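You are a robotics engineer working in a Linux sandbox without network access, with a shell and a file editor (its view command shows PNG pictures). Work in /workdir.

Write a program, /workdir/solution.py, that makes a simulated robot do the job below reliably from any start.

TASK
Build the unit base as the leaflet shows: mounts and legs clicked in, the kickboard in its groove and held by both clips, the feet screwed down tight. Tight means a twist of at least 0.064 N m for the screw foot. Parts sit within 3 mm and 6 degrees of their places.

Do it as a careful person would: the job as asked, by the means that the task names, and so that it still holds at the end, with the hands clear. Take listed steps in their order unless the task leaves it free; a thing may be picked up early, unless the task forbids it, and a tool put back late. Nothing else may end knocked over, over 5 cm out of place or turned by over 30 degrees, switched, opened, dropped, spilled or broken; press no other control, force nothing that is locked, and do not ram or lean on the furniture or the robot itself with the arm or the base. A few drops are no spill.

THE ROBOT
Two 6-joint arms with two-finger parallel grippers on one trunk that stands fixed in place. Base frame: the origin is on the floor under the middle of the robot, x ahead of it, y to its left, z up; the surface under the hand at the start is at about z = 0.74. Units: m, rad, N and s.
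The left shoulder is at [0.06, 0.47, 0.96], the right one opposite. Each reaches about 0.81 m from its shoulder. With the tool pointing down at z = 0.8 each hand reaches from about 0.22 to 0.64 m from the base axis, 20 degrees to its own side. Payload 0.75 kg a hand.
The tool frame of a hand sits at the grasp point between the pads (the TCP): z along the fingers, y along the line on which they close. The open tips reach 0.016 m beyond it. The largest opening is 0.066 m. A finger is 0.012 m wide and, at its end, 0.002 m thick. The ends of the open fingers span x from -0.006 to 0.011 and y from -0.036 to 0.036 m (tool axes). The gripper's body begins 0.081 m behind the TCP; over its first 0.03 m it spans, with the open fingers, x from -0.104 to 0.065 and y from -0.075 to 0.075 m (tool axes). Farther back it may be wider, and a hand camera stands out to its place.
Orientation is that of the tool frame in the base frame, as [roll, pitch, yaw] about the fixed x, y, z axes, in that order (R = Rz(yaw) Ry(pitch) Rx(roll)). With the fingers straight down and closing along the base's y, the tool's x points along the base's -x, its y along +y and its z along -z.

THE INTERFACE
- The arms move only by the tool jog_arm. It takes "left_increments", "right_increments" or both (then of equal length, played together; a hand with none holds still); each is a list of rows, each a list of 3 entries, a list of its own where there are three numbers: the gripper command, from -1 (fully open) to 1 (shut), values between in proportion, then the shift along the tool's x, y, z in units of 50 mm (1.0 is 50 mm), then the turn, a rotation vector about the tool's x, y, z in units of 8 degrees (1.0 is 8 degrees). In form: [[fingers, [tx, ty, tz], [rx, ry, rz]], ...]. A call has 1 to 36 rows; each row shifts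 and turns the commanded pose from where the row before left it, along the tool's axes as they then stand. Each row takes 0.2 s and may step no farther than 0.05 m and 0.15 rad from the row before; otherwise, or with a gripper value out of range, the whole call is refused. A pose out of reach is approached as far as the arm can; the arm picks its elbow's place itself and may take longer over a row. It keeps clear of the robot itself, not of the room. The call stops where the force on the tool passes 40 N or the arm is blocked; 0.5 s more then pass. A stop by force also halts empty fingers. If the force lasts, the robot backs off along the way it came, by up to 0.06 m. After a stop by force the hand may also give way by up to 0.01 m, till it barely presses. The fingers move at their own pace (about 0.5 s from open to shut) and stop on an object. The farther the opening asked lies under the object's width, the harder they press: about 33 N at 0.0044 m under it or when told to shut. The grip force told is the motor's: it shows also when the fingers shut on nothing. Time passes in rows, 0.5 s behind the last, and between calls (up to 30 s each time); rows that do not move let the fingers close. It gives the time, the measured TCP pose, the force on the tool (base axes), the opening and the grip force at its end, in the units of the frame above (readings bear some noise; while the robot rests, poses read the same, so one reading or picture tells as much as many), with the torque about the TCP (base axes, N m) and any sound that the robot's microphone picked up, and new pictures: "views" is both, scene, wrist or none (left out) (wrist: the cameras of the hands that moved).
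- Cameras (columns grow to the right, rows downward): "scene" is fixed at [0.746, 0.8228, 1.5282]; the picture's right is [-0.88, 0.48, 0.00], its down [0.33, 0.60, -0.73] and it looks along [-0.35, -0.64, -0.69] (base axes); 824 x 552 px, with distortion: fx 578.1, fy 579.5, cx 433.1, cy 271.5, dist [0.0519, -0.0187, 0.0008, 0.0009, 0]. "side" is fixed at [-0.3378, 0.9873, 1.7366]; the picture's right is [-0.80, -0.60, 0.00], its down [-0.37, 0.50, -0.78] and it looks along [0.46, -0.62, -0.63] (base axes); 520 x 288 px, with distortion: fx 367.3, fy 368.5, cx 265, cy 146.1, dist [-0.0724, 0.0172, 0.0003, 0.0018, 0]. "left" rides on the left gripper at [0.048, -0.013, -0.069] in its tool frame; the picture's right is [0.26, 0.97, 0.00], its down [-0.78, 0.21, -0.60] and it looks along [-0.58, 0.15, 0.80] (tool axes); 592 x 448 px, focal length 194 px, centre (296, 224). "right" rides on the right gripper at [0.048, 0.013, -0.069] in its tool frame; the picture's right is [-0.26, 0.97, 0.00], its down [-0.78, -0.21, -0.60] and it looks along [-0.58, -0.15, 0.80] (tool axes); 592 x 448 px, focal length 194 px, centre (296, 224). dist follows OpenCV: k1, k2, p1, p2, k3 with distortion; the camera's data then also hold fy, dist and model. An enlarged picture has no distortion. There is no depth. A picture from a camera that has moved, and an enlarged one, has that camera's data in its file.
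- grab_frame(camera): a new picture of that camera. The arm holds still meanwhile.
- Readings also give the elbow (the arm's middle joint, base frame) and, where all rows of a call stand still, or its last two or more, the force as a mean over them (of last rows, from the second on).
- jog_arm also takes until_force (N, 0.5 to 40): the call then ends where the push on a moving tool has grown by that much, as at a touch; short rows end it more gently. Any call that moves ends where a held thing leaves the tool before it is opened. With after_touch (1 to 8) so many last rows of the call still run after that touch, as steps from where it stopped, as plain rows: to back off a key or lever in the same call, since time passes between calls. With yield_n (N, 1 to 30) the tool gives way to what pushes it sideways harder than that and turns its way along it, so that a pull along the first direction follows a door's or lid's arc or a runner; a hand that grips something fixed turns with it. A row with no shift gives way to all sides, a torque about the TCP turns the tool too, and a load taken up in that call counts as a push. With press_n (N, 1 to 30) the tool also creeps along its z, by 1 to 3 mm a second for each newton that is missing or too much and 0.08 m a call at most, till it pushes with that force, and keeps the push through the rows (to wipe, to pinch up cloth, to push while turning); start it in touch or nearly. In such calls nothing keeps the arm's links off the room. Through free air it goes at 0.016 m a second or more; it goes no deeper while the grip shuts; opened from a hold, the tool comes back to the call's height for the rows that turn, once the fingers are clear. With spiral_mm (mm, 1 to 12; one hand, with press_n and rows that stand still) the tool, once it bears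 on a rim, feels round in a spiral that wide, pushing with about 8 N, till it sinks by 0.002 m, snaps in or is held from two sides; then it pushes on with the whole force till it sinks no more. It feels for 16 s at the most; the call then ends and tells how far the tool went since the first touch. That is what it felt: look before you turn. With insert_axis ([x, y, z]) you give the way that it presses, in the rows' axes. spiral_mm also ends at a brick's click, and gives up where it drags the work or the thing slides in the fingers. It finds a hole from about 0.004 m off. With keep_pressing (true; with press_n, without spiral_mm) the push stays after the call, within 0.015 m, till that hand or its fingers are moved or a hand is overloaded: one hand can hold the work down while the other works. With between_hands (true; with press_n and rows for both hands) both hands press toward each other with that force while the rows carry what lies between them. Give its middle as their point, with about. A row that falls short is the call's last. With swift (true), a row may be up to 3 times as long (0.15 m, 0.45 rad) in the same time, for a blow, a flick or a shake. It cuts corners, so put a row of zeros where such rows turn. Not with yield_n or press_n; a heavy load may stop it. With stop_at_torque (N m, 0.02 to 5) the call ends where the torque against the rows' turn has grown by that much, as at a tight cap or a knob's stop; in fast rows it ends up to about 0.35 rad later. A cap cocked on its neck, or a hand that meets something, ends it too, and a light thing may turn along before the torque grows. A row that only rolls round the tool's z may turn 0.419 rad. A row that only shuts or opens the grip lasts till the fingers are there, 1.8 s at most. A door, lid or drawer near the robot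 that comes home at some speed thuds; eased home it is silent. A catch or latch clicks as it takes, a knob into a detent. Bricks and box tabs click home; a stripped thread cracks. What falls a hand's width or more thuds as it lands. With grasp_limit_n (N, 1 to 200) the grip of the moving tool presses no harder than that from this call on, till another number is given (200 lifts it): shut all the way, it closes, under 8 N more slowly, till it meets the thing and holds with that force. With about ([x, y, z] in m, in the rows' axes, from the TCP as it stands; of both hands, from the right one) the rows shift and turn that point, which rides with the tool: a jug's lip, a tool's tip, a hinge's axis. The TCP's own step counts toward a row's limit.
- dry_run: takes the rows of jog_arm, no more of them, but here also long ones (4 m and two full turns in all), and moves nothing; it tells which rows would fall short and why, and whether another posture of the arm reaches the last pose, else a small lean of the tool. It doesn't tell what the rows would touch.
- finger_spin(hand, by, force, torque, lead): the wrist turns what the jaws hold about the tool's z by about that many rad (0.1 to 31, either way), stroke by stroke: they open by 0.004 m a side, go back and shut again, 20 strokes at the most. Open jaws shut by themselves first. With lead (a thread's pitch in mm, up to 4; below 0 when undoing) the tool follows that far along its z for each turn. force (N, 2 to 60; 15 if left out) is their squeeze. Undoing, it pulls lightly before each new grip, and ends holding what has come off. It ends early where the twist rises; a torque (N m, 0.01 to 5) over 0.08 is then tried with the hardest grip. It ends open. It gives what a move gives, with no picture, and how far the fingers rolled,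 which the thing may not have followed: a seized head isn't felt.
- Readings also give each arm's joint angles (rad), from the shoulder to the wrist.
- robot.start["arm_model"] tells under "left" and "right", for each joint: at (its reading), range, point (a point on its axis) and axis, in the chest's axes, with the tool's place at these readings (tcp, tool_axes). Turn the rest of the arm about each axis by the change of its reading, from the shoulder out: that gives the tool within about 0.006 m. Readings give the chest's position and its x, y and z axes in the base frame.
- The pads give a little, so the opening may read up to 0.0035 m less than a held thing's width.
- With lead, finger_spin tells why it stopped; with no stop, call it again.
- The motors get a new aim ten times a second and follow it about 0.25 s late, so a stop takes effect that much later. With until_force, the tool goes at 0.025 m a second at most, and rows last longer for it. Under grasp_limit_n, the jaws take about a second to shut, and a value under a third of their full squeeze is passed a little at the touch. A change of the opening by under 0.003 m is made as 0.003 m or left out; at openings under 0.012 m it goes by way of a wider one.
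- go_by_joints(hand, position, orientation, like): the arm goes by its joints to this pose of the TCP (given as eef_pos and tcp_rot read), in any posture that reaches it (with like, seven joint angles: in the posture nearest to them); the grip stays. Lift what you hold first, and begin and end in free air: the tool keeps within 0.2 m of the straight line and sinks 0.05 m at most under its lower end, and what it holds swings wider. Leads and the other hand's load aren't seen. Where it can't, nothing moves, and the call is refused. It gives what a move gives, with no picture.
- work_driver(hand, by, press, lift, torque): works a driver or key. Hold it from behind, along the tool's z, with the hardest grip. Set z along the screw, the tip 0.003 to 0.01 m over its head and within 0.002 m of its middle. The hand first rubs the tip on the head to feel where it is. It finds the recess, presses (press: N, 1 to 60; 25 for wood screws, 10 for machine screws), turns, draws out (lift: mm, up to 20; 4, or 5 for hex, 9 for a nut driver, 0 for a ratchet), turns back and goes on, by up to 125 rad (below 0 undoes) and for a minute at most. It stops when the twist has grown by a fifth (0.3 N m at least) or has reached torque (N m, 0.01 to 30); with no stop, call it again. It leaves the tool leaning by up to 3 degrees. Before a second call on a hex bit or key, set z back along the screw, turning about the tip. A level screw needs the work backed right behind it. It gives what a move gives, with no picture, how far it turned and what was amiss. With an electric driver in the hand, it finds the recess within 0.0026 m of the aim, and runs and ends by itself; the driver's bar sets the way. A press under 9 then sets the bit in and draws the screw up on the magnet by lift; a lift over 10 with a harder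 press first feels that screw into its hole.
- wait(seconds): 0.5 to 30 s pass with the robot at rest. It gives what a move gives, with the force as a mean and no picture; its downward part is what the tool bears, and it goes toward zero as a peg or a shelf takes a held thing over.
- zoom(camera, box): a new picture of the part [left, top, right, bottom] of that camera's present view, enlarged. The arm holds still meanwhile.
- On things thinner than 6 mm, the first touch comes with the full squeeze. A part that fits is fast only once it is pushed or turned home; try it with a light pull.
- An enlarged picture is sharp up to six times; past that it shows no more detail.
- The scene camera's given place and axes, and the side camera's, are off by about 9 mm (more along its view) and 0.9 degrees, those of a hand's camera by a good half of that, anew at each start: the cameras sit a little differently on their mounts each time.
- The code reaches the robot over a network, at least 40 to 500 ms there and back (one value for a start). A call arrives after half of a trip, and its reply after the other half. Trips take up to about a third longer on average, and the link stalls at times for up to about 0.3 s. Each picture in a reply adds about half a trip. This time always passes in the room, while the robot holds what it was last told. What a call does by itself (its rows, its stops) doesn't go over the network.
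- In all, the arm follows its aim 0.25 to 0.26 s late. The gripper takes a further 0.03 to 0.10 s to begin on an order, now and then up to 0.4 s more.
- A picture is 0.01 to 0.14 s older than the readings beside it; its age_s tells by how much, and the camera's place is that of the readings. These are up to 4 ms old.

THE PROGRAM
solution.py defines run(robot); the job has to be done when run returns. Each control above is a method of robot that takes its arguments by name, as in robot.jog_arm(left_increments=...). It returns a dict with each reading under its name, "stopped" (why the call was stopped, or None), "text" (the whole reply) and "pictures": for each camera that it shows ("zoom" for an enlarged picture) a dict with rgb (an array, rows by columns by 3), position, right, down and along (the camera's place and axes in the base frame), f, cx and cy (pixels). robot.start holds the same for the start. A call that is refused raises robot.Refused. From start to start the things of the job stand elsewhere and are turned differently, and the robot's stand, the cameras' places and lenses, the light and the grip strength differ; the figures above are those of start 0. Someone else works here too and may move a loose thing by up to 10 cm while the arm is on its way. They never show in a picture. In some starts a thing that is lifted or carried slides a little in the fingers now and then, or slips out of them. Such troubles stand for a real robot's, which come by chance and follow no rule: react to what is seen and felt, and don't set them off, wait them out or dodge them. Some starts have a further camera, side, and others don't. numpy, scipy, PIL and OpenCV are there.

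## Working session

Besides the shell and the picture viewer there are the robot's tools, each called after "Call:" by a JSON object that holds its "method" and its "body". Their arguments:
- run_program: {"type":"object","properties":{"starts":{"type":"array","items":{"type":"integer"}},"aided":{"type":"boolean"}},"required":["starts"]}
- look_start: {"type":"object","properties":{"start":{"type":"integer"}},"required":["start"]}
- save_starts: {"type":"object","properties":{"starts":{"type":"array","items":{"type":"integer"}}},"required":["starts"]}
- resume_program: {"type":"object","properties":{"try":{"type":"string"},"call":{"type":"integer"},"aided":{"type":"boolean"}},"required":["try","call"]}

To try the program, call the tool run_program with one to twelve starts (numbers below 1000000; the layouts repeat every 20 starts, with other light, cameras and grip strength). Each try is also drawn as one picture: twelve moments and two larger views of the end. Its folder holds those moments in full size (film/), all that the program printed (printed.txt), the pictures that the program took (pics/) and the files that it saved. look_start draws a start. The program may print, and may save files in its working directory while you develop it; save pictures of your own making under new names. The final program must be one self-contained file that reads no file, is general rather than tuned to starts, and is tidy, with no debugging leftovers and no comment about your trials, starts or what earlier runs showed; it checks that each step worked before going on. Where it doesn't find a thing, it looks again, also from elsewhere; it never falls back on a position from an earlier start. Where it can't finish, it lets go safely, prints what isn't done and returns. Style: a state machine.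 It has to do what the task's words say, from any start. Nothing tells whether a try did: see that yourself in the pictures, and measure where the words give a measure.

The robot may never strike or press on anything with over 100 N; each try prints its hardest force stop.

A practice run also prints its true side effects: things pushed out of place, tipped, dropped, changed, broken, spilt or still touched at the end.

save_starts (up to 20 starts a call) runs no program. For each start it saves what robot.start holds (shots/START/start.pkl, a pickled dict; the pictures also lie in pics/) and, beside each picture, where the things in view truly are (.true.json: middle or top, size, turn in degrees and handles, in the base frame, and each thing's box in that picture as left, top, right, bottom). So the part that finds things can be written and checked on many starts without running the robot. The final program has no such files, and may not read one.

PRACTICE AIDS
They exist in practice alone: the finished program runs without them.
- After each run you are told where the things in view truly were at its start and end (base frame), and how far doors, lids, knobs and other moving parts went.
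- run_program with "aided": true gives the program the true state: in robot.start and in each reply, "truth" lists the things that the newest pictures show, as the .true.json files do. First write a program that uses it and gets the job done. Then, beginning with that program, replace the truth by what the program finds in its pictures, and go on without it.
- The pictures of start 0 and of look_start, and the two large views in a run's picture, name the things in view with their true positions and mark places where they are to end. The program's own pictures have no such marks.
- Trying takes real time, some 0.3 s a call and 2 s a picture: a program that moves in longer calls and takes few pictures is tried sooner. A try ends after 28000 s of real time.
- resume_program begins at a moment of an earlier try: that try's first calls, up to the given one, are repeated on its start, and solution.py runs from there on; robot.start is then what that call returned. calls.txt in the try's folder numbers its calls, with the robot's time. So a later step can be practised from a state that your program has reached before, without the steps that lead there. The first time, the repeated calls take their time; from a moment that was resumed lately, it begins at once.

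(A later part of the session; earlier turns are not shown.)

```bash
cd /workdir; cat src/f_find.py src/g_plan.py
```

```text
# ---------------------------------------------------------------------------- finding things

VOXEL = 2 * CELL
LEVELS = TABLE + VOXEL * (np.arange(36) + 0.5)
COLOURS = ('black', 'grey', 'orange', 'green', 'pale')
AT_REST = (0.01, 0.01, 0.004, 0.004, 0.004, 0.3)


def carve(views, floor):
    """How surely each voxel over the table is filled with each colour, or is bare."""
    votes = np.zeros((len(LEVELS), *GRID[::2, ::2].shape[:2], len(COLOURS) + 1), np.float32)
    for view in views:
        board = view.likeness('white') * view.cover([place(floor, FLOOR_BLOCK)])
        image = np.dstack([view.likeness(colour) * (1 - board) for colour in COLOURS]
                          + [view.likeness('wood') + board]) * (1 - view.hidden[..., None])
        for level, height in enumerate(LEVELS):
            points = level_points(height)
            distance = norm(points - spot(view.camera), axis=-1)
            weight = view.shows(points, view.hidden) * np.minimum(0.3 / distance, 1) ** 4
            votes[level] += sample(image, view.pixels(points)) * weight[..., None]
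    bare, other = votes[..., -1], votes[..., :4].sum(-1)
    filled = {colour: votes[..., k] / (0.7 * votes[..., k] + 0.3 * np.maximum(other, votes[..., 4])
                                       + 2 * bare + 0.15) for k, colour in enumerate(COLOURS)}
    return filled | {'bare': bare / (votes.sum(-1) + 0.02)}


def fine(cells):
    """A map of voxel columns on the finer grid."""
    return cells.repeat(2, 0).repeat(2, 1)


def find_table(filled):
    """The grid cells of the table top, as far as it was seen."""
    wood = cv2.morphologyEx(np.uint8(filled['bare'][0] > 0.6), cv2.MORPH_OPEN, np.ones((9, 9)))
    return footprint(GRID[fine(wood) > 0])


def find_leaflet(filled, table):
    """Heights over the large pale thing on the table: a tent that rises from its near edge."""
    pale = (filled['pale'][0] > 0.4) & ndimage.binary_erosion(table[::2, ::2], iterations=4)
    base = fine(cv2.morphologyEx(np.uint8(pale), cv2.MORPH_OPEN, np.ones((13, 13)))) > 0
    if not base.any():
        return np.zeros(GRID_SHAPE)
    depth = CELL * np.cumsum(grown(np.uint8(footprint(GRID[base])), 4), 0, dtype=float)
    return np.minimum(TABLE + 2 * depth, 0.94)


def find_holders(views, allowed):
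    """The wooden blocks that hold mounts and feet; they are a little lighter than the table."""
    total, count = 0.0, 1e-3
    for view in views:
        bright = shades(view)[..., 2] - view.arm.wood[2]
        seen, shown = seen_from_above(view, np.dstack([bright, view.likeness('wood')]), 0.7565)
        distance = norm(level_points(TABLE) - spot(view.camera), axis=-1)
        weight = shown * (seen[..., 1] > 0.8) * (distance < 0.45)
        total, count = total + weight * seen[..., 0], count + weight
    wood = np.float32(count > 1.5)
    cells = VOXEL * (np.stack(np.indices((57, 57)), -1) - 28)
    yaws, scores = np.radians(np.arange(0, 90, 5)), []
    for yaw in yaws:
        local, sides = cells @ rz(yaw)[:2, :2], []
        for along, out in ((X, Y), (X, -Y), (Y, X), (Y, -X)):
            means = []
            for middle in (0.066, 0.086):
                strip = np.float32((abs(local @ along[:2]) < 0.07)
                                   & (abs(local @ out[:2] - middle) < 0.008))
                means.append(cv2.filter2D(np.float32(total / count * wood), -1, strip)
                             / (cv2.filter2D(wood, -1, strip) + 8))
            sides.append(np.tanh((means[0] - means[1]) / 0.3))
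        scores.append((np.mean(sides, 0) + np.min(sides, 0)) / 2)
    best = np.max(scores, 0) * (cv2.blur(wood, (27, 27)) > 0.6) * allowed[::2, ::2]
    peaks = np.argwhere((best > 0.42) & (best == ndimage.maximum_filter(best, 55)))
    peaks = sorted(peaks, key=lambda peak: best[tuple(peak)])[-2:]
    return [place(at(*GRID[2 * row, 2 * column], TABLE)
                  @ rz(yaws[np.argmax(scores, 0)[row, column]]), HOLDER) for row, column in peaks]


def voxels_of(points):
    """Level, row and column of the voxels that hold some points."""
    cells = np.round((points - [*GRID_LOW, LEVELS[0]]) / VOXEL).astype(int)[..., [2, 0, 1]]
    return np.clip(cells, 0, [len(LEVELS) - 1, GRID_SHAPE[0] // 2 - 1, GRID_SHAPE[1] // 2 - 1])


def probes_of(kind):
    """Points within a part, and points in a shell around it."""
    low, high = kind.corners.min(0) - 0.012, kind.corners.max(0) + 0.012
    points = np.random.default_rng(0).uniform(low, high, (4000, 3))
    planes = [ConvexHull(piece).equations for piece in kind.pieces]
    outside = np.min([(points @ plane[:, :3].T + plane[:, 3]).max(1) for plane in planes], 0)
    return points[outside < 0][:200], points[(outside > 0.004) & (outside < 0.011)][:200]


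def proposals(kind, tilt, filled, allowed):
    """(score, pose) for the ways in which a part at some tilt fits the filled voxels."""
    places = GRID[::2, ::2][allowed[::2, ::2] & (filled[2:7].max(0) > 0.4)]
    places = np.concatenate([np.c_[places, np.full(len(places), z)] for z in (0.743, FLOOR_TOP)])
    turns = 1 if kind.round and tilt % 180 == 0 else 72 if kind is KICKBOARD else 18
    inner, shell = probes_of(kind)
    for yaw in np.arange(turns) * 2 * np.pi / turns:
        pose = kind.resting(tilt, yaw)
        inside, around = (filled[tuple(voxels_of(places[:, None] + place(pose, points)).T)]
                          for points in (inner, shell))
        scores = inside.mean(0) - 0.7 * around.mean(0)
        yield from zip(scores[scores > 0.17], at(*places[scores > 0.17].T) @ pose)


def unlike(kind, poses):
    """The first few poses that differ clearly from each other; a leg also end for end."""
    chosen, axis = [], 2 if kind.round else 1
    for pose in poses[:300]:
        if all(pose[:3, axis] @ other[:3, axis] < 0.85 or abs(pose - other)[2, 3] > 0.01
               for other in chosen):
            chosen += [pose, pose @ kind.flip] if kind is LEG else [pose]
    return chosen[:10 if kind is CLIP else 4]


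def masks_for(kind, pose, views, others):
    """For each view, the pixels in which other things hide a part or look like it."""
    masks = []
    for view in views:
        distance = norm(spot(pose, kind.middle) - spot(view.camera))
        cover = view.cover(solid for other, where in others for solid in solids_of(other, where)
                           if other.colour == kind.colour
                           or norm(solid.mean(0) - spot(view.camera)) < distance)
        masks.append(view.hidden | grown(cover, 1 + 0.006 * view.f))
    return masks


def fit_part(kind, guess, views, others, spread, above=0.0, axes=np.eye(4)):
    return fit_edges(PartEdges(kind, above), views, guess, spread, (7, 4, 2.5, 1.5),
                     masks_for(kind, guess, views, others), axes)


def fit_resting(kind, guess, views, others, support, spread=AT_REST):
    """Fits a part that rests on something; the fit is void where the part would float."""
    under = support[footprint(place(guess, kind.corners))]
    fit = fit_part(kind, guess, views, others, spread, np.median(under) - 0.002)
    lowest = place(fit.pose, kind.corners)[:, 2].min()
    return fit if TABLE - 0.006 < lowest < under.max() + 0.0065 else Fit(guess)


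def merit(kind, fit):
    """Ranks fits. A foot's stem is seldom seen, so a foot is rather taken to stand on it."""
    return fit.matched * fit.share * (1.3 if kind is FOOT and tilt_of(fit.pose) < 1.2 else 1.0)


def turn_rails(pose, views):
    """The kickboard's pose, turned so that its rails lie on the side where dark is seen."""
    def darkness(pose):
        faces = place(pose, block((-108, -92, 92, 108), [15], (52, 64, 76)))
        return np.median([0] + [sample(view.likeness('black'), view.pixels(faces)[None]).mean()
                                for view in views if view.shows(faces, view.hidden).mean() > 0.4
                                and spot(inv(pose) @ view.camera)[1] > 0.04])
    return max(pose, pose @ rz(np.pi), key=darkness)


def find_parts(views, filled, allowed, support, seated, wanted):
    """The wanted loose parts. The likeliest place is checked against the edges, then the next."""
    ways = [(kind, tilt) for kind in KINDS if kind in wanted for tilt in kind.tilts]
    options = sorted(((score, way, pose) for way in ways
                      for score, pose in proposals(*way, filled[way[0].colour], allowed)),
                     key=lambda option: -option[0])
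    middles = np.array([spot(pose, way[0].middle) for _, way, pose in options]).reshape(-1, 3)
    colours = np.array([way[0].colour for _, way, _ in options])
    found, wanted = [], list(wanted)

    def near(kind, pose):
        local = place(inv(pose), middles)
        beyond = local - np.clip(local, kind.corners.min(0), kind.corners.max(0))
        return norm(beyond, axis=1) < 0.011

    def best_fit(group, least):
        middle = middles[group[:1]]
        close = sorted((view for view in views if view.shows(middle, view.hidden)[0]),
                       key=lambda view: norm(spot(view.camera) - middle))[:6]
        fits = [(way[0], fit_resting(way[0], guess, close, seated + found, support))
                for way in ways if way[0] in wanted
                for guess in unlike(way[0], [options[k][2] for k in group if options[k][1] == way])]
        return max(((kind, fit) for kind, fit in fits if fit.share > least and fit.matched > 60),
                   key=lambda pair: merit(*pair), default=(None, None))

    for least in (0.72, 0.55):
        unexplained = np.ones(len(options), bool)
        for kind, pose in seated + found:
            unexplained &= ~near(kind, pose)
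        for _ in range(len(wanted) + 8):
            unexplained &= np.isin(colours, [kind.colour for kind in wanted])
            if not unexplained.any():
                break
            _, (kind, _), pose = options[unexplained.argmax()]
            group = np.flatnonzero(unexplained & near(kind, pose) & (colours == kind.colour))
            unexplained[group] = False
            kind, fit = best_fit(group, least)
            if fit:
                found.append((kind, turn_rails(fit.pose, views) if kind is KICKBOARD else fit.pose))
                wanted.remove(kind)
                unexplained &= ~near(kind, fit.pose)
    return [Part(kind, pose) for kind, pose in found]


# ------------------------------------------------------------------------------------ planning

TURNS = rz(np.arange(36) * np.pi / 18)
LEANS = np.array([0] + [sign * lean for lean in (10, 20, 30, 40, 50, 60, 75, 90, 110, 130)
                        for sign in (1, -1)])
JAW_ROOM = 0.014
HOVER = 0.014
KICKBOARD_LEAN = at(y=-0.004) @ rx(0.15) @ at(y=0.008)
EASY_REACH = 0.555


@dataclass(eq=False)
class Move:
    """One pick and put. It ends in a seat, or else on the floor board for a new grasp."""
    arm: Arm
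    part: Part
    held: np.ndarray  # the part's pose in the tool frame
    width: float
    goal: np.ndarray  # the part's pose at the end, in the floor board's frame
    seat: Seat
    cost: float


class Grips:
    """The ways to take a kind of part: tool poses in the part's frame, up to its own symmetry."""

    def __init__(self, kind):
        turns = ([0] if kind.round else [0, 180] if kind is KICKBOARD
                 else [side + skew for side in (90, 270) for skew in (0, -15, 15, -30, 30)])
        rows = [(turn, lean, height, width) for height, width, steepest in kind.holds
                for lean in LEANS[abs(LEANS) <= steepest] for turn in turns]
        turn, lean, height, self.widths = np.array(rows, float).T
        self.kind, self.leans = kind, np.radians(lean)
        self.tools = rz(np.radians(turn)) @ at(z=height) @ ry(np.pi - self.leans) @ at(*-PAD)
        self.penalty = 0.15 * (height != height[0]) + 0.3 * np.sin(2 * np.radians(turn)) ** 2

    def rate(self, arms, space, pose, hover):
        """For each arm and grip, the least cost of holding the part at a pose, and the tool there.

        hover: a displacement of the part that has to be in reach as well.
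        """
        tools = pose @ TURNS[:None if self.kind.round else 1, None] @ self.tools
        costs = np.zeros((len(arms),) + tools.shape[:2])
        for arm, cost in zip(arms, costs):
            q = arm.joints_for(tools)
            cost += (0.6 * arm.strain(q) + 0.6 * arm.strain(arm.joints_for(hover @ tools))
                     + 0.5 * (1 + tools[..., 2, 2]) + 2 * tools[..., 2, 1] ** 2)
            cost[tools[..., 2, 2] > -0.4] = np.inf
            for width in set(self.widths):
                check = np.isfinite(cost) & (self.widths == width)
                cost[check] += space.crowding(arm, q[check], width + JAW_ROOM)
        return costs.min(1), tools[costs.argmin(1), np.arange(len(self.tools))]

    def rate_resting(self, arms, space, pose):
        return self.rate(arms, space, pose, at(z=0.045))

    def rate_seat(self, arms, space, pose):
        """As rate, for pressing the part into a seat, which is surer with an upright tool."""
        lean = pose @ KICKBOARD_LEAN @ inv(pose) if self.kind is KICKBOARD else np.eye(4)
        costs, tools = self.rate(arms, space, pose, at(z=self.kind.entry + HOVER) @ lean)
        return costs + 0.8 * self.leans ** 2 + 0.2 * (self.leans < 0), tools


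def stations(kind, space, floor):
    """Free places on the floor board where a part can be set down, upright or on its side."""
    if kind is KICKBOARD:
        return []
    ways = [(0, 0)] if kind.round else [(0, yaw) for yaw in np.arange(4) * np.pi / 2]
    poses = [floor @ at(x, y) @ kind.resting(*way) for way in ways
             for x, y in lattice((-0.09, -0.045, 0, 0.045, 0.09), (-0.055, 0.01, 0.08))]
    poses += [floor @ at(0, y) @ kind.resting(tilt, yaw) for tilt in kind.tilts if 80 < tilt < 120
              for y in (-0.035, 0.05) for yaw in np.arange(12) * np.pi / 6]
    return [pose for pose in poses
            if space.gap(place(pose, kind.corners) * [1, 1, 0], 25) > -FLOOR_TOP - 0.004]


def plan_move(work, parts, seats):
    """The first move on the cheapest way of one of the parts into one of the seats."""
    grips, floor = Grips(parts[0].kind), work.floor
    space = work.space(without=parts if len(parts) == 1 else ())
    ends = [(seat, work.seat_pose(seat)) for seat in seats]
    costs, tools = zip(*(grips.rate_seat(work.arms, space, pose) for _, pose in ends))
    takes = [grips.rate_resting(work.arms, work.space(without=[part]), part.pose) for part in parts]
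    takes = [(cost + grips.penalty + 0.4 * part.failures * work.random.random(cost.shape), tool)
             for part, (cost, tool) in zip(parts, takes)]
    places = stations(grips.kind, space, floor)
    if places and min((cost + np.min(costs, 0)).min() for cost, _ in takes) > 1.2:
        rests, rest_tools = zip(*(grips.rate_resting(work.arms, space, pose) for pose in places))
        rests = np.array(rests) + 0.5 * grips.penalty
        onward = np.min(costs, 0)
        for _ in range(3):
            puts = rests + 1.0 + (rests + onward).min((1, 2), keepdims=True)
            onward = np.minimum(onward, puts.min(0))
        ends += [(None, pose) for pose in places]
        costs, tools = costs + tuple(puts), tools + rest_tools
    totals = np.array([cost + np.array(costs) for cost, _ in takes])
    which, end, side, grip = np.unravel_index(totals.argmin(), totals.shape)
    held = inv(takes[which][1][side, grip]) @ parts[which].pose
    return Move(work.arms[side], parts[which], held, grips.widths[grip],
                inv(floor) @ tools[end][side, grip] @ held, ends[end][0], totals.min())


def plan_shift(work):
    """A clear shift of the floor board that brings its open seats within easy reach, or None."""
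    shifts = lattice(np.arange(-36, 13) * 0.005, np.arange(-28, 29) * 0.005, [0])
    seats = [seat for seat in work.seats if not seat.done and seat.kind in (KICKBOARD, FOOT)]
    points = np.array([spot(work.seat_pose(seat), (0, -0.02 * (seat.kind is KICKBOARD), 0))
                       for seat in seats])
    reach = np.array([norm((points + shifts[:, None] - arm.shoulder)[..., :2], axis=2)
                      for arm in work.arms]).min(0)
    beyond = norm(np.maximum(reach - EASY_REACH, 0), axis=1)

    loose = Space(work.ground, [solid for part in work.parts
                                for solid in solids_of(part.kind, part.pose)])
    cells = CELL * (np.stack(np.indices((181, 181)), -1) - 90)
    stamp = np.float32((abs(cells @ work.floor[:2, :2]) < FLOOR_HALF + 0.008).all(-1))
    overlap = cv2.filter2D(np.float32(loose.heights > TABLE + 0.002), -1, stamp)
    swept = look_up(overlap, spot(work.floor) + shifts[:, None] * np.linspace(0, 1, 30)[:, None])
    holes = place(work.floor, np.pad(HOLES, ((0, 0), (0, 1)))) + shifts[:, None]
    borne = look_up(ndimage.binary_erosion(work.table, iterations=5), holes).all(1)
    clear = borne & (np.diff(swept, axis=1) < 0.5).all(1)

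    best = np.where(clear, beyond + 0.03 * norm(shifts, axis=1), np.inf).argmin()
    now = beyond[norm(shifts, axis=1).argmin()]
    worth = 0.004 if all(seat.kind is FOOT for seat in seats) else 0.02
    if clear[best] and now > 0.015 and now - beyond[best] > worth:
        return shifts[best]
    return None
```

```bash
cd /workdir; cat src/h_robot.py src/k_builder.py; cat solution.py; cat tst.py; cat dev/plan.py; ls dev runs
```

```text
# ------------------------------------------------------------------------ moving and looking

TABLE_POINTS = lattice(np.arange(0.2, 0.82, 0.03), np.arange(-0.75, 0.76, 0.03), [TABLE + 0.02])
NOTHING = np.zeros((0, 3))


class Workplace:
    """The arms, what is known of the things on the table, and the ways to move and look."""

    def __init__(self, robot):
        self.robot = robot
        self.arms = [Arm(robot, 'left'), Arm(robot, 'right')]
        self.active = None
        self.random = np.random.default_rng(0)
        self.floor = None
        self.seats, self.parts = make_seats(), []
        self.ground = np.maximum(bare_ground(), np.where(GRID[..., 0] < 0.58, 0.86, 0.94))
        self.ground = self.ground.astype(np.float32)

    def seat_pose(self, seat):
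        pose = self.floor @ seat.local
        if seat.kind is FOOT and seat.done:
            pose = pose @ at(z=FOOT_TIGHT - seat.local[2, 3])
        return pose

    def things(self, without=()):
        """Kind and pose of each seated or loose part."""
        return ([(seat.kind, self.seat_pose(seat)) for seat in self.seats
                 if seat.filled and seat not in without]
                + [(part.kind, part.pose) for part in self.parts if part not in without])

    def space(self, without=()):
        solids = [] if self.floor is None else [place(self.floor, FLOOR_BLOCK)]
        for kind, pose in self.things(without):
            solids += solids_of(kind, pose)
        return Space(self.ground, solids)

    def travel(self, arm, goal, load=NOTHING):
        """Brings an arm to a posture, over everything, once the other arm has made room."""
        if self.active not in (arm, None):
            self.park(self.active)
        self.active = arm
        arm.force = np.zeros(3)
        up, across, down = self.space().route(arm, goal, load)
        if len(up) > 2:
            arm.follow(up[1:])
        arm.anchor()
        arm.follow(np.vstack([across[::2], across[-1]]))
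        if len(down) > 2:
            arm.follow(down[1:])

    def park(self, arm):
        self.active = arm
        self.travel(arm, arm.joints_for(arm.facing(np.array([0.36, 0.53 * arm.sign, 1.04]))))
        self.active = None

    def view(self, arm):
        return View(self.robot.grab_frame(camera=arm.side)['pictures'][arm.side], arm)

    def close_up(self, arm, points):
        """An enlarged picture of some points."""
        seen = place(inv(arm.tool() @ arm.eye), points)
        pixels = WRIST_SIZE / 2 + WRIST_FOCUS * seen[:, :2] / np.maximum(seen[:, 2:], 0.02)
        low, high = np.clip([pixels.min(0) - 18, pixels.max(0) + 18], 0, WRIST_SIZE)
        half = WRIST_SIZE / 2 * np.clip(((high - low) / WRIST_SIZE).max(), 0.2, 1)
        middle = np.clip((low + high) / 2, half, WRIST_SIZE - half)
        box = np.r_[middle - half, middle + half].tolist()
        return View(self.robot.zoom(camera=arm.side, box=box)['pictures']['zoom'], arm)

    def viewpoints(self, arm, targets, count, least=0.0):
        """Postures, unlike each other, from which the hand camera shows the targets."""
        draws = self.random.uniform([0.22, -0.08, 0.92, -0.4, -0.4, -1.7],
                                    [0.66, 0.62, 1.06, 0.6, 0.4, 1.7], (900, 6))
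        draws[:, 1] *= arm.sign
        postures = arm.joints_for(np.array([arm.facing(draw[:3], *draw[3:]) for draw in draws]))
        space, probe = self.space(), self.view(arm)
        postures = np.array([q for q in postures[arm.strain(postures) < 0.4]
                             if space.headroom(arm, q[None], NOTHING, 25) > 0.04])
        cameras = arm.tool_at(postures) @ arm.eye
        shown = np.array([probe.shows(place(probe.camera @ inv(camera), targets), probe.hidden)
                          for camera in cameras])
        distance = norm(targets - spot(cameras)[:, None], axis=2)
        worth = shown * np.minimum(0.36 / distance, 1) ** 3 * (shown.mean(1)[:, None] >= least)
        traits = np.c_[spot(cameras) / 0.25, postures[:, 3:] / 2.5]
        need, novelty, chosen = np.ones(len(targets)), np.ones(len(postures)), []
        for _ in range(count):
            best = (np.sqrt(worth @ need) * novelty).argmax()
            chosen.append(postures[best])
            need = need * (1 - 0.5 * worth[best])
            novelty = np.minimum(novelty, norm(traits - traits[best], axis=1))
        return sorted(chosen, key=lambda q: q[0] * arm.sign)

    def views(self, arm, targets, count, least=0.0):
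        """Goes to viewpoints one after the other and yields the picture from each."""
        if arm.opening < FULL_OPENING:
            arm.set_jaws(FULL_OPENING)
        for q in self.viewpoints(arm, targets, count, least):
            self.travel(arm, q)
            arm.rest()
            yield self.view(arm)


# ------------------------------------------------------------------------- the state machine

def floor_is_sure(fit):
    return fit.matched >= 200 and fit.share >= 0.75


class Builder(Workplace):

    def make_ready(self):
        """Parks both arms and gets to know their joints."""
        for arm in self.arms:
            self.park(arm)
            arm.measure_play()
        return self.find_floor

    def find_floor(self):
        """Looks for the floor board, first in the middle of the table and then all over it."""
        for reach in (0.2, 0.35, 0.8):
            targets = TABLE_POINTS[norm(TABLE_POINTS[:, :2] - (0.43, 0), axis=1) < reach]
            for arm in self.arms:
                for view in self.views(arm, targets, 3):
                    fit = find_floor(view)
                    if floor_is_sure(fit):
                        self.floor = at(*fit.pose[:2, 3], FLOOR_TOP) @ rz(yaw_of(fit.pose))
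                        return self.calibrate
        raise Trouble('the floor board is not to be seen')

    def calibrate(self):
        """Views the floor board from many postures to learn where hands and cameras truly are."""
        sightings = []
        for arm in self.arms:
            first = len(sightings)
            for view in self.views(arm, place(self.floor, FLOOR_EDGES.points), 13, least=0.6):
                fit = fit_floor_widely(view, [self.floor])
                if not floor_is_sure(fit):
                    fit = find_floor(view)
                if floor_is_sure(fit):
                    sightings.append((view, view.to_camera @ fit.pose, fit.doubt))
                    self.floor, misses = calibrate(self.arms, sightings, self.floor)
            if len(sightings) - first < 8:
                raise Trouble('too few clear views of the floor board')
        if np.percentile(misses, 85) > 2.5:
            raise Trouble('the views of the floor board disagree')
        self.sightings, self.misses = sightings, misses
        return self.survey

    def survey(self):
        self.pictures = []
        for arm in self.arms[::-1]:
            self.pictures += self.views(arm, TABLE_POINTS[TABLE_POINTS[:, 1] * arm.sign > -0.1], 10)
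        return None
import sys; sys.path.insert(0,'/workdir')
from prog import *
import pickle
def run(robot):
    b=Builder(robot);s=b.make_ready
    while s: s=s()
    d=dict(floor=b.floor,arms={a.side:{k:getattr(a,k) for k in('offsets','eye','sag','slack')} for a in b.arms},
      views=[dict(rgb=v.rgb.astype(np.uint8),q=v.q,width=v.width,f=v.f,centre=v.centre,side=v.arm.side,seen=t) for v,t in b.sightings+[(v,None) for v in b.pictures]])
    pickle.dump(d,open('survey.pkl','wb'))
    print(len(b.sightings),np.percentile(b.misses,[50,85,100]).round(2),(spot(b.floor)*1e3).round(1),np.degrees(yaw_of(b.floor)).round(1))
from prog import *
import pickle,time,lay
np.set_printoptions(precision=2,suppress=True,linewidth=170)
class R:pass
def start(s):
    r=R();r.start=pickle.load(open(f'/workdir/shots/{s}/start.pkl','rb'));return r
def draw(v,model,T,im=None,col=(0,255,0),hidden=None):
    if im is None:
        im=np.ascontiguousarray(255*(v.rgb[:,:,::-1]/255)**.8).astype(np.uint8);cv2.drawContours(im,cv2.findContours(v.hidden if hidden is None else hidden,1,1)[0],-1,(255,100,0),1)
    if model is not None:
        for u in model.outline(v,T,v.hidden if hidden is None else hidden)[1]:cv2.circle(im,tuple(np.round(u).astype(int)),1,col,-1)
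    return im
def survey(n):
    import glob
    p=sorted(glob.glob(f'/workdir/runs/*_start{n}/survey.pkl'))[-1][:-11];s=int(p.split('start')[-1]);d=pickle.load(open(p+'/survey.pkl','rb'))
    b=Builder(start(s%20));b.floor=d['floor'];arms={a.side:a for a in b.arms}
    for n,a in arms.items():a.__dict__.update(d['arms'][n])
    vs=[]
    for e in d['views']:
        v=View.__new__(View);v.__dict__.update(e);v.rgb=e['rgb'].astype(np.float32);v.arm=arms[e['side']];v.size=np.array(v.rgb.shape[1::-1]);v.update();vs.append(v)
    return b,vs,s
KN={'leg mount':MOUNT,'unit leg':LEG,'kickboard':KICKBOARD,'kickboard clip':CLIP,'screw foot':FOOT}
ALL=[0,101,102,106,109,110,111,112,113,114,118,119]
def true_parts(s,floor=None):
    T=lay.truth(s%20);f=[t for t in T if t['name']=='unit floor'][0];out=[]
    F=at(*f['centre'][:2],FLOOR_TOP)@rz(np.radians(f['yaw']));C=np.eye(4) if floor is None else floor@inv(F)
    for t in T:
        k=KN.get(t['name'])
        if k is None: continue
        P=at(*t['centre'])@rz(np.radians(t['yaw']))
        if k is LEG and t['tilt']>45:P=P@ry(-np.pi/2)
        if k is CLIP:P=P@at(y=0.0073)
        if k is KICKBOARD:P=P@at(y=-0.004)
        out.append((k,C@P@at(*-k.middle),t['tilt']))
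    return out
import sys; sys.path.insert(0,'/workdir')
from tst import *
EDGE={0:.17,1:.17,2:.215,6:.17,9:.265,10:.27,11:.265,12:.22,13:.22,14:.21,18:.2,19:.215}
def world(s):
    b,vs,_=survey(s)
    for a in b.arms:learn_colours(a,[v for v in vs if v.arm is a and v.seen is not None],b.floor)
    V=vs[-20:];F=carve(V,b.floor)
    b.table=find_table(F);G=np.maximum(bare_ground(),find_leaflet(F,b.table));H=find_holders(vs,b.table)
    b.parts=find_parts(V,F,b.table&(G<0.8),Space(G,H+[place(b.floor,FLOOR_BLOCK)]).heights,[],[s.kind for s in b.seats])
    K=[p.pose for p in b.parts if p.kind is KICKBOARD][0]
    b.ground=Space(G,H+[place(K,KICKBOARD_STAND)]).heights
    return dict(table=b.table,ground=b.ground,floor=b.floor,parts=[(p.kind.name,p.pose) for p in b.parts])
import os
for s in map(int,sys.argv[1:]):
    f=f'dev/w{s}.pkl'
    if not os.path.exists(f): pickle.dump(world(s),open(f,'wb'))
    d=pickle.load(open(f,'rb'));b=Builder(start(s%20));b.__dict__.update(d);K={k.name:k for k in KINDS}
    b.parts=[Part(K[n],p) for n,p in d['parts']];out=[];t0=time.time()
    for it in range(50):
        open_=[t for t in b.seats if not t.done]
        if not open_:break
        kind=open_[0].kind;parts=[p for p in b.parts if p.kind is kind];st=[p for p in parts if (abs(spot(inv(b.floor)@p.pose)[:2])<FLOOR_HALF).all()]
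        if not st and b.seats[0].done+b.seats[1].done+b.seats[2].done+b.seats[3].done:
            sh=plan_shift(b)
            if sh is not None: b.floor=at(*sh)@b.floor;out.append('SHIFT(%d,%d)'%tuple(sh[:2]*1e3));continue
        m=plan_move(b,st or parts,[t for t in open_ if t.kind is kind])
        if not np.isfinite(m.cost): out.append('STUCK '+kind.name);break
        lean=lambda T:np.degrees(np.arccos(-T[2,2]))
        out.append('%s%s %d/%d%s %.1f'%(kind.name[0].upper(),m.arm.side[0],lean(m.part.pose@inv(m.held)),lean(b.floor@m.goal@inv(m.held)),'' if m.seat else '>'+'%d'%np.degrees(tilt_of(m.goal)),m.cost))
        if m.seat:
            m.seat.filled=m.seat.done=True;b.parts.remove(m.part)
            if kind is FOOT: out[-1]+='r%d'%(1e3*min(norm((spot(b.seat_pose(m.seat))-a.shoulder)[:2]) for a in b.arms))
        else: m.part.pose=b.floor@m.goal
    print(s,'%.0fs'%(time.time()-t0),' | '.join(out))
dev:
cal.pkl
cal1.py
cal2.py
cal3.py
cal4.py
cal5.py
cal6.py
col.pkl
col.py
col2.py
det.py
leaf.py
mos.py
plan.py
stand.py
tip.py
w0.pkl
w101.pkl
w102.pkl
w106.pkl
w111.pkl
w112.pkl
w113.pkl
w114.pkl
w118.pkl
w119.pkl

runs:
002_start0
003_start0
005_start0
005_start6
005_start8
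006_start0
007_start0
008_start0
009_start0
010_start0
011_start0
012_start0
013_start0
014_start0
015_start0
016_start0
017_start0
018_start0
019_start0
020_start0
021_start0
022_start101
022_start102
022_start106
022_start109
022_start110
022_start111
022_start112
022_start113
022_start114
022_start118
022_start119
```

```bash
cd /workdir; cat ex2.py; cat lay.py; cat mont.py; cat runs/022_start101/calls.txt | tail -5; ls runs/022_start101 runs/022_start101/pics | head -30; ls old
```

```text
from sil import *
HOLES=[(.1,-.068),(-.1,-.068),(.1,.09),(-.1,.09)]
PAD=np.array([.003,0,.006])
def tool_at(P,R): return T_(R,np.array(P)-R@PAD)
def up(T,d): T=T.copy();T[2,3]+=d;return T
def travel(a,T,z=.93):
    A=a.pose();a.go(up(A,max(0,z-A[2,3])));a.go(up(T,max(0,z-T[2,3])));return a.go(T)
def shut(a,g=1,**k):
    a.grip=g;a.still(1,**k)
N=[0]
def dbg(v,T,kind,t=''):
    N[0]+=1;cv2.imwrite(f'd{N[0]:02d}_{t}.jpg',draw(v,T,kind))
def locate(a,kind,T0,sig,half=.05,c=(0,0,.02)):
    p=a.pic(ap(T0,c),half);v=mkview(p,a.eye);T,q,i=fit([v],kind,T0,sig);dbg(v,T,kind,'loc');print('locate',kind,T[:3,3]*1e3,T[:3,2]*57.3,round(q,2));return T
def inhand(a,kind,G,sig=[.003]*3+[.1]*3,half=.045,c=(0,0,.02),pivot=(0,0,.025)):
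    p=a.pic(ap(a.pose()@G,c),half);v=mkview(p,a.eye,a.eye);G2,q,i=fit([v],kind,G,sig,pivot=pivot,reaches=(4,3,1.5,1,.7));dbg(v,G2,kind,'hand')
    print('inhand',kind,G2[:3,3]*1e3,G2[:3,2]*57.3,'was',G[:3,3]*1e3,round(q,2),i and i['sd']*([1e3]*3+[57.3]*3));return G2
def board(a,B):
    p=a.pic();T,n=fit_board(View(p),inv(p['C'])@B,reaches=(10,6,4,3,2,2));B2=p['C']@T;E=log6(inv(B)@B2);print('board',n,E[:3]*1e3,E[3:]*57.3);return B2
def press(a,f,rows=5,**k):
    ax=list(a.cmd[:3,:3].T@[0,0,-1]);a.still(rows,press_n=f,insert_axis=ax,**k);a.show('press %g'%f);print('   ',a.extra())
def align(G,Ttool,P,z):
    # tool pose near Ttool that puts the held part's origin at P with its axis along z
    A=Ttool@G;rv=np.cross(A[:3,2],z);R=Rot.from_rotvec(unit(rv)*np.arctan2(np.linalg.norm(rv),A[:3,2]@z)).as_matrix()
    return T_(R@A[:3,:3],P)@inv(G)
def play(a,cmds,**k):
    rows=[]
    for T in cmds:rows+=a.rows(T);a.cmd=T
    for i in range(0,len(rows),36):a.jog(rows[i:i+36],**k)
def wiggle(a):
    q0=a.qc();lag=[];c=0
    for t in(.04,0,.04,0,.04,0):
        play(a,[FK(q0+x*np.array([1,1,-1,1,1,1]),a.side) for x in np.linspace(c,t,6)[1:]]);c=t;lag.append(a.qc()-a.q())
    lag=np.array(lag);a.fr=np.maximum((lag[::2].mean(0)-lag[1::2].mean(0))/2*[1,1,-1,1,1,1],0);a.sag=lag.mean(0);print('fr',a.fr*1e3,'sag',a.sag*1e3)
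def line(a,T,step=.002,**k):
    A=a.pose();q=a.q();rv=Rot.from_matrix(A[:3,:3].T@T[:3,:3]).as_rotvec();d=T[:3,3]-A[:3,3]
    n=int(max(2,np.ceil(np.linalg.norm(d)/step),np.ceil(np.linalg.norm(rv)/(step*6))))
    Q=[q]+[ik(A[:3,3]+d*t,A[:3,:3]@Rot.from_rotvec(rv*t).as_matrix(),a.side)-a.off for t in np.arange(1,n+1)/n]
    lag=np.clip(a.qc()-q,a.sag-a.fr,a.sag+a.fr);cmds=[];pos=q.copy()
    for i in range(1,n+1):
        s=np.clip((Q[i]-Q[i-1])*n/.002,-1,1);lag=np.where(abs(s)>.3,a.sag+a.fr*s,lag)
        if i==1:cmds.append(FK(q+a.sag+.85*(lag-a.sag),a.side))
        cmds.append(FK(Q[i]+lag,a.side))
    play(a,cmds,**k);a.lastlag=lag
def learn(a,q0):
    q=a.q();lag=a.qc()-q;mv=q-q0
    a.sag=np.where(abs(mv)>.003,a.sag+.6*(lag-a.fr*np.sign(mv)-a.sag),np.clip(a.sag,lag-a.fr,lag+a.fr));a.sag[3:]*=.5
def fine(a,T,tol=.0007,tries=8,point=(0,0,0),step=.004):
    out=[]
    for i in range(tries):
        q0=a.q();line(a,T,step);learn(a,q0);e=ap(a.pose(),point)-ap(T,point);out.append(np.linalg.norm(e)*1e3)
        if np.linalg.norm(e*[1,1,.6])<tol:break
    print('fine',np.array(out))
def push_cmd(a,q,F,K,point):
    p,R,J=fk(q+a.off,a.side,True);tau=J.T@np.r_[F,np.cross(R@point,F)]
    return FK(q+a.sag+tau/K+a.fr*np.tanh(tau/K/.002),a.side),tau
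K=np.array([100,300,300,50,100,50.])
def sounds(a): return [l for l in a.extra()]
def push(a,forces,point,rel=None):
    for f in forces:
        C,_=push_cmd(a,a.q(),np.array([0,0,-f]),K,point);play(a,[C,C,C]);print('  push',f,ap(a.pose(),point)*1e3,a.g('ft_force'),a.r['stopped'] or '',a.extra())
        if a.r['stopped']:a.sync();break
        if a.extra():break
def relax(a): play(a,[FK(a.q()+a.sag,a.side)]*2)
def restore(robot,name):
    arms,k=load(robot,name)
    for n in arms:arms[n].fr=k['fr'][n]
    return arms,k
def store(arms,name,**k): save(arms,name,fr={n:arms[n].fr for n in arms},**k)
def playq(a,Q,**k): play(a,[FK(q,a.side) for q in Q],**k)
def IKa(a,T): return ik(T[:3,3],T[:3,:3],a.side)-a.off
def settle(a,T,tol=.0007,point=(0,0,0),tries=8,d=(0,0,-.01)):
    qd=IKa(a,T);s=np.where(IKa(a,T_(p=d)@T)>=qd,1,-1);b=s*np.array([.02,.035,.028,.02,.02,.02]);lag=a.sag+s*a.fr;out=[]
    for it in range(tries):
        playq(a,[qd+lag-b*t for t in(1.2,1,.5,.25,.1,0)]);e=ap(T,point)-ap(a.pose(),point);out.append(np.linalg.norm(e*[1,1,.3])*1e3)
        a.lag=lag;a.qd=qd
        if out[-1]<tol*1e3:break
        lag=lag+(qd-a.q())*(1,.8,.6)[min(it,2)]
    a.sag=lag-s*a.fr;print('settle',np.array(out))
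def follow(a,T,step=.002,**k):
    q=IKa(a,T);n=int(np.ceil(np.linalg.norm(FK(q,a.side)[:3,3]-FK(a.qd,a.side)[:3,3])/step+.01));n=max(n,int(abs(q-a.qd).max()/step/12))
    A=FK(a.qd+a.off,a.side);rv=Rot.from_matrix(A[:3,:3].T@T[:3,:3]).as_rotvec()
    playq(a,[IKa(a,T_(A[:3,:3]@Rot.from_rotvec(rv*t).as_matrix(),A[:3,3]+(T[:3,3]-A[:3,3])*t))+a.lag for t in np.arange(1,n+1)/n],**k);a.qd=q
def park(a): travel(a,T_(down(),[.33,SH[a.side][1],1.]),.97)
SHAPE['kick']+=[box((x-13,x+13),(8,16),(45,82)) for x in(-100,100)]
import json,glob,pickle,numpy as np
def truth(s):
    seen={}
    for f in sorted(glob.glob(f'/workdir/shots/{s}/pics/*.true.json')):
        d=json.load(open(f));d=d if isinstance(d,list) else d['things'] if 'things' in d else list(d.values())[0]
        for t in d:seen[(t['name'],tuple(t['centre']))]=t
    return list(seen.values())
if __name__=='__main__':
  for s in range(20):
    st=pickle.load(open(f'shots/{s}/start.pkl','rb'));T=truth(s)
    b=[t for t in T if t['name']=='unit floor'][0]
    legs=[t for t in T if t['name']=='unit leg']
    f=lambda t:'(%d,%d,%d y%d t%d)'%(*(np.array(t['centre'])*1e3),t['yaw'],t['tilt'])
    print(s,len(T),st['chest position'],'' if np.allclose(st['chest axes'],np.eye(3)) else st['chest axes'],f(b),'L',*map(f,legs))
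import sys,cv2,numpy as np
def mont(ims,cols,out,scale=1.0):
    ims=[cv2.imread(i) if isinstance(i,str) else i for i in ims]
    ims=[cv2.resize(i,None,fx=scale,fy=scale,interpolation=cv2.INTER_AREA if scale<1 else cv2.INTER_CUBIC) for i in ims]
    h=max(i.shape[0] for i in ims);w=max(i.shape[1] for i in ims)
    rows=(len(ims)+cols-1)//cols
    M=np.zeros((rows*h,cols*w,3),np.uint8)
    for k,i in enumerate(ims):
        M[k//cols*h:k//cols*h+i.shape[0],k%cols*w:k%cols*w+i.shape[1]]=i
    cv2.imwrite(out,M)
if __name__=='__main__':
    mont(sys.argv[4:],int(sys.argv[2]),sys.argv[1],float(sys.argv[3]))
163 320.7 s jog_arm
164 320.8 s grab_frame
165 327.4 s jog_arm
166 328.2 s jog_arm
167 328.2 s grab_frame
runs/022_start101:
calls.txt
film
film.png
pics
printed.txt
solution.py
survey.pkl

runs/022_start101/pics:
000_left.json
000_left.png
000_right.json
000_right.png
000_scene.json
000_scene.png
000_side.json
000_side.png
021_left.json
021_left.png
025_left.json
025_left.png
029_left.json
029_left.png
030_left.json
030_left.png
033_left.json
033_left.png
037_left.json
037_left.png
fits.pkl
he.pkl
lib0.py
t1.py
t2.py
t3.py
t4.py
t5.py
t6.py
t7.py
t8.py
t9.py
```

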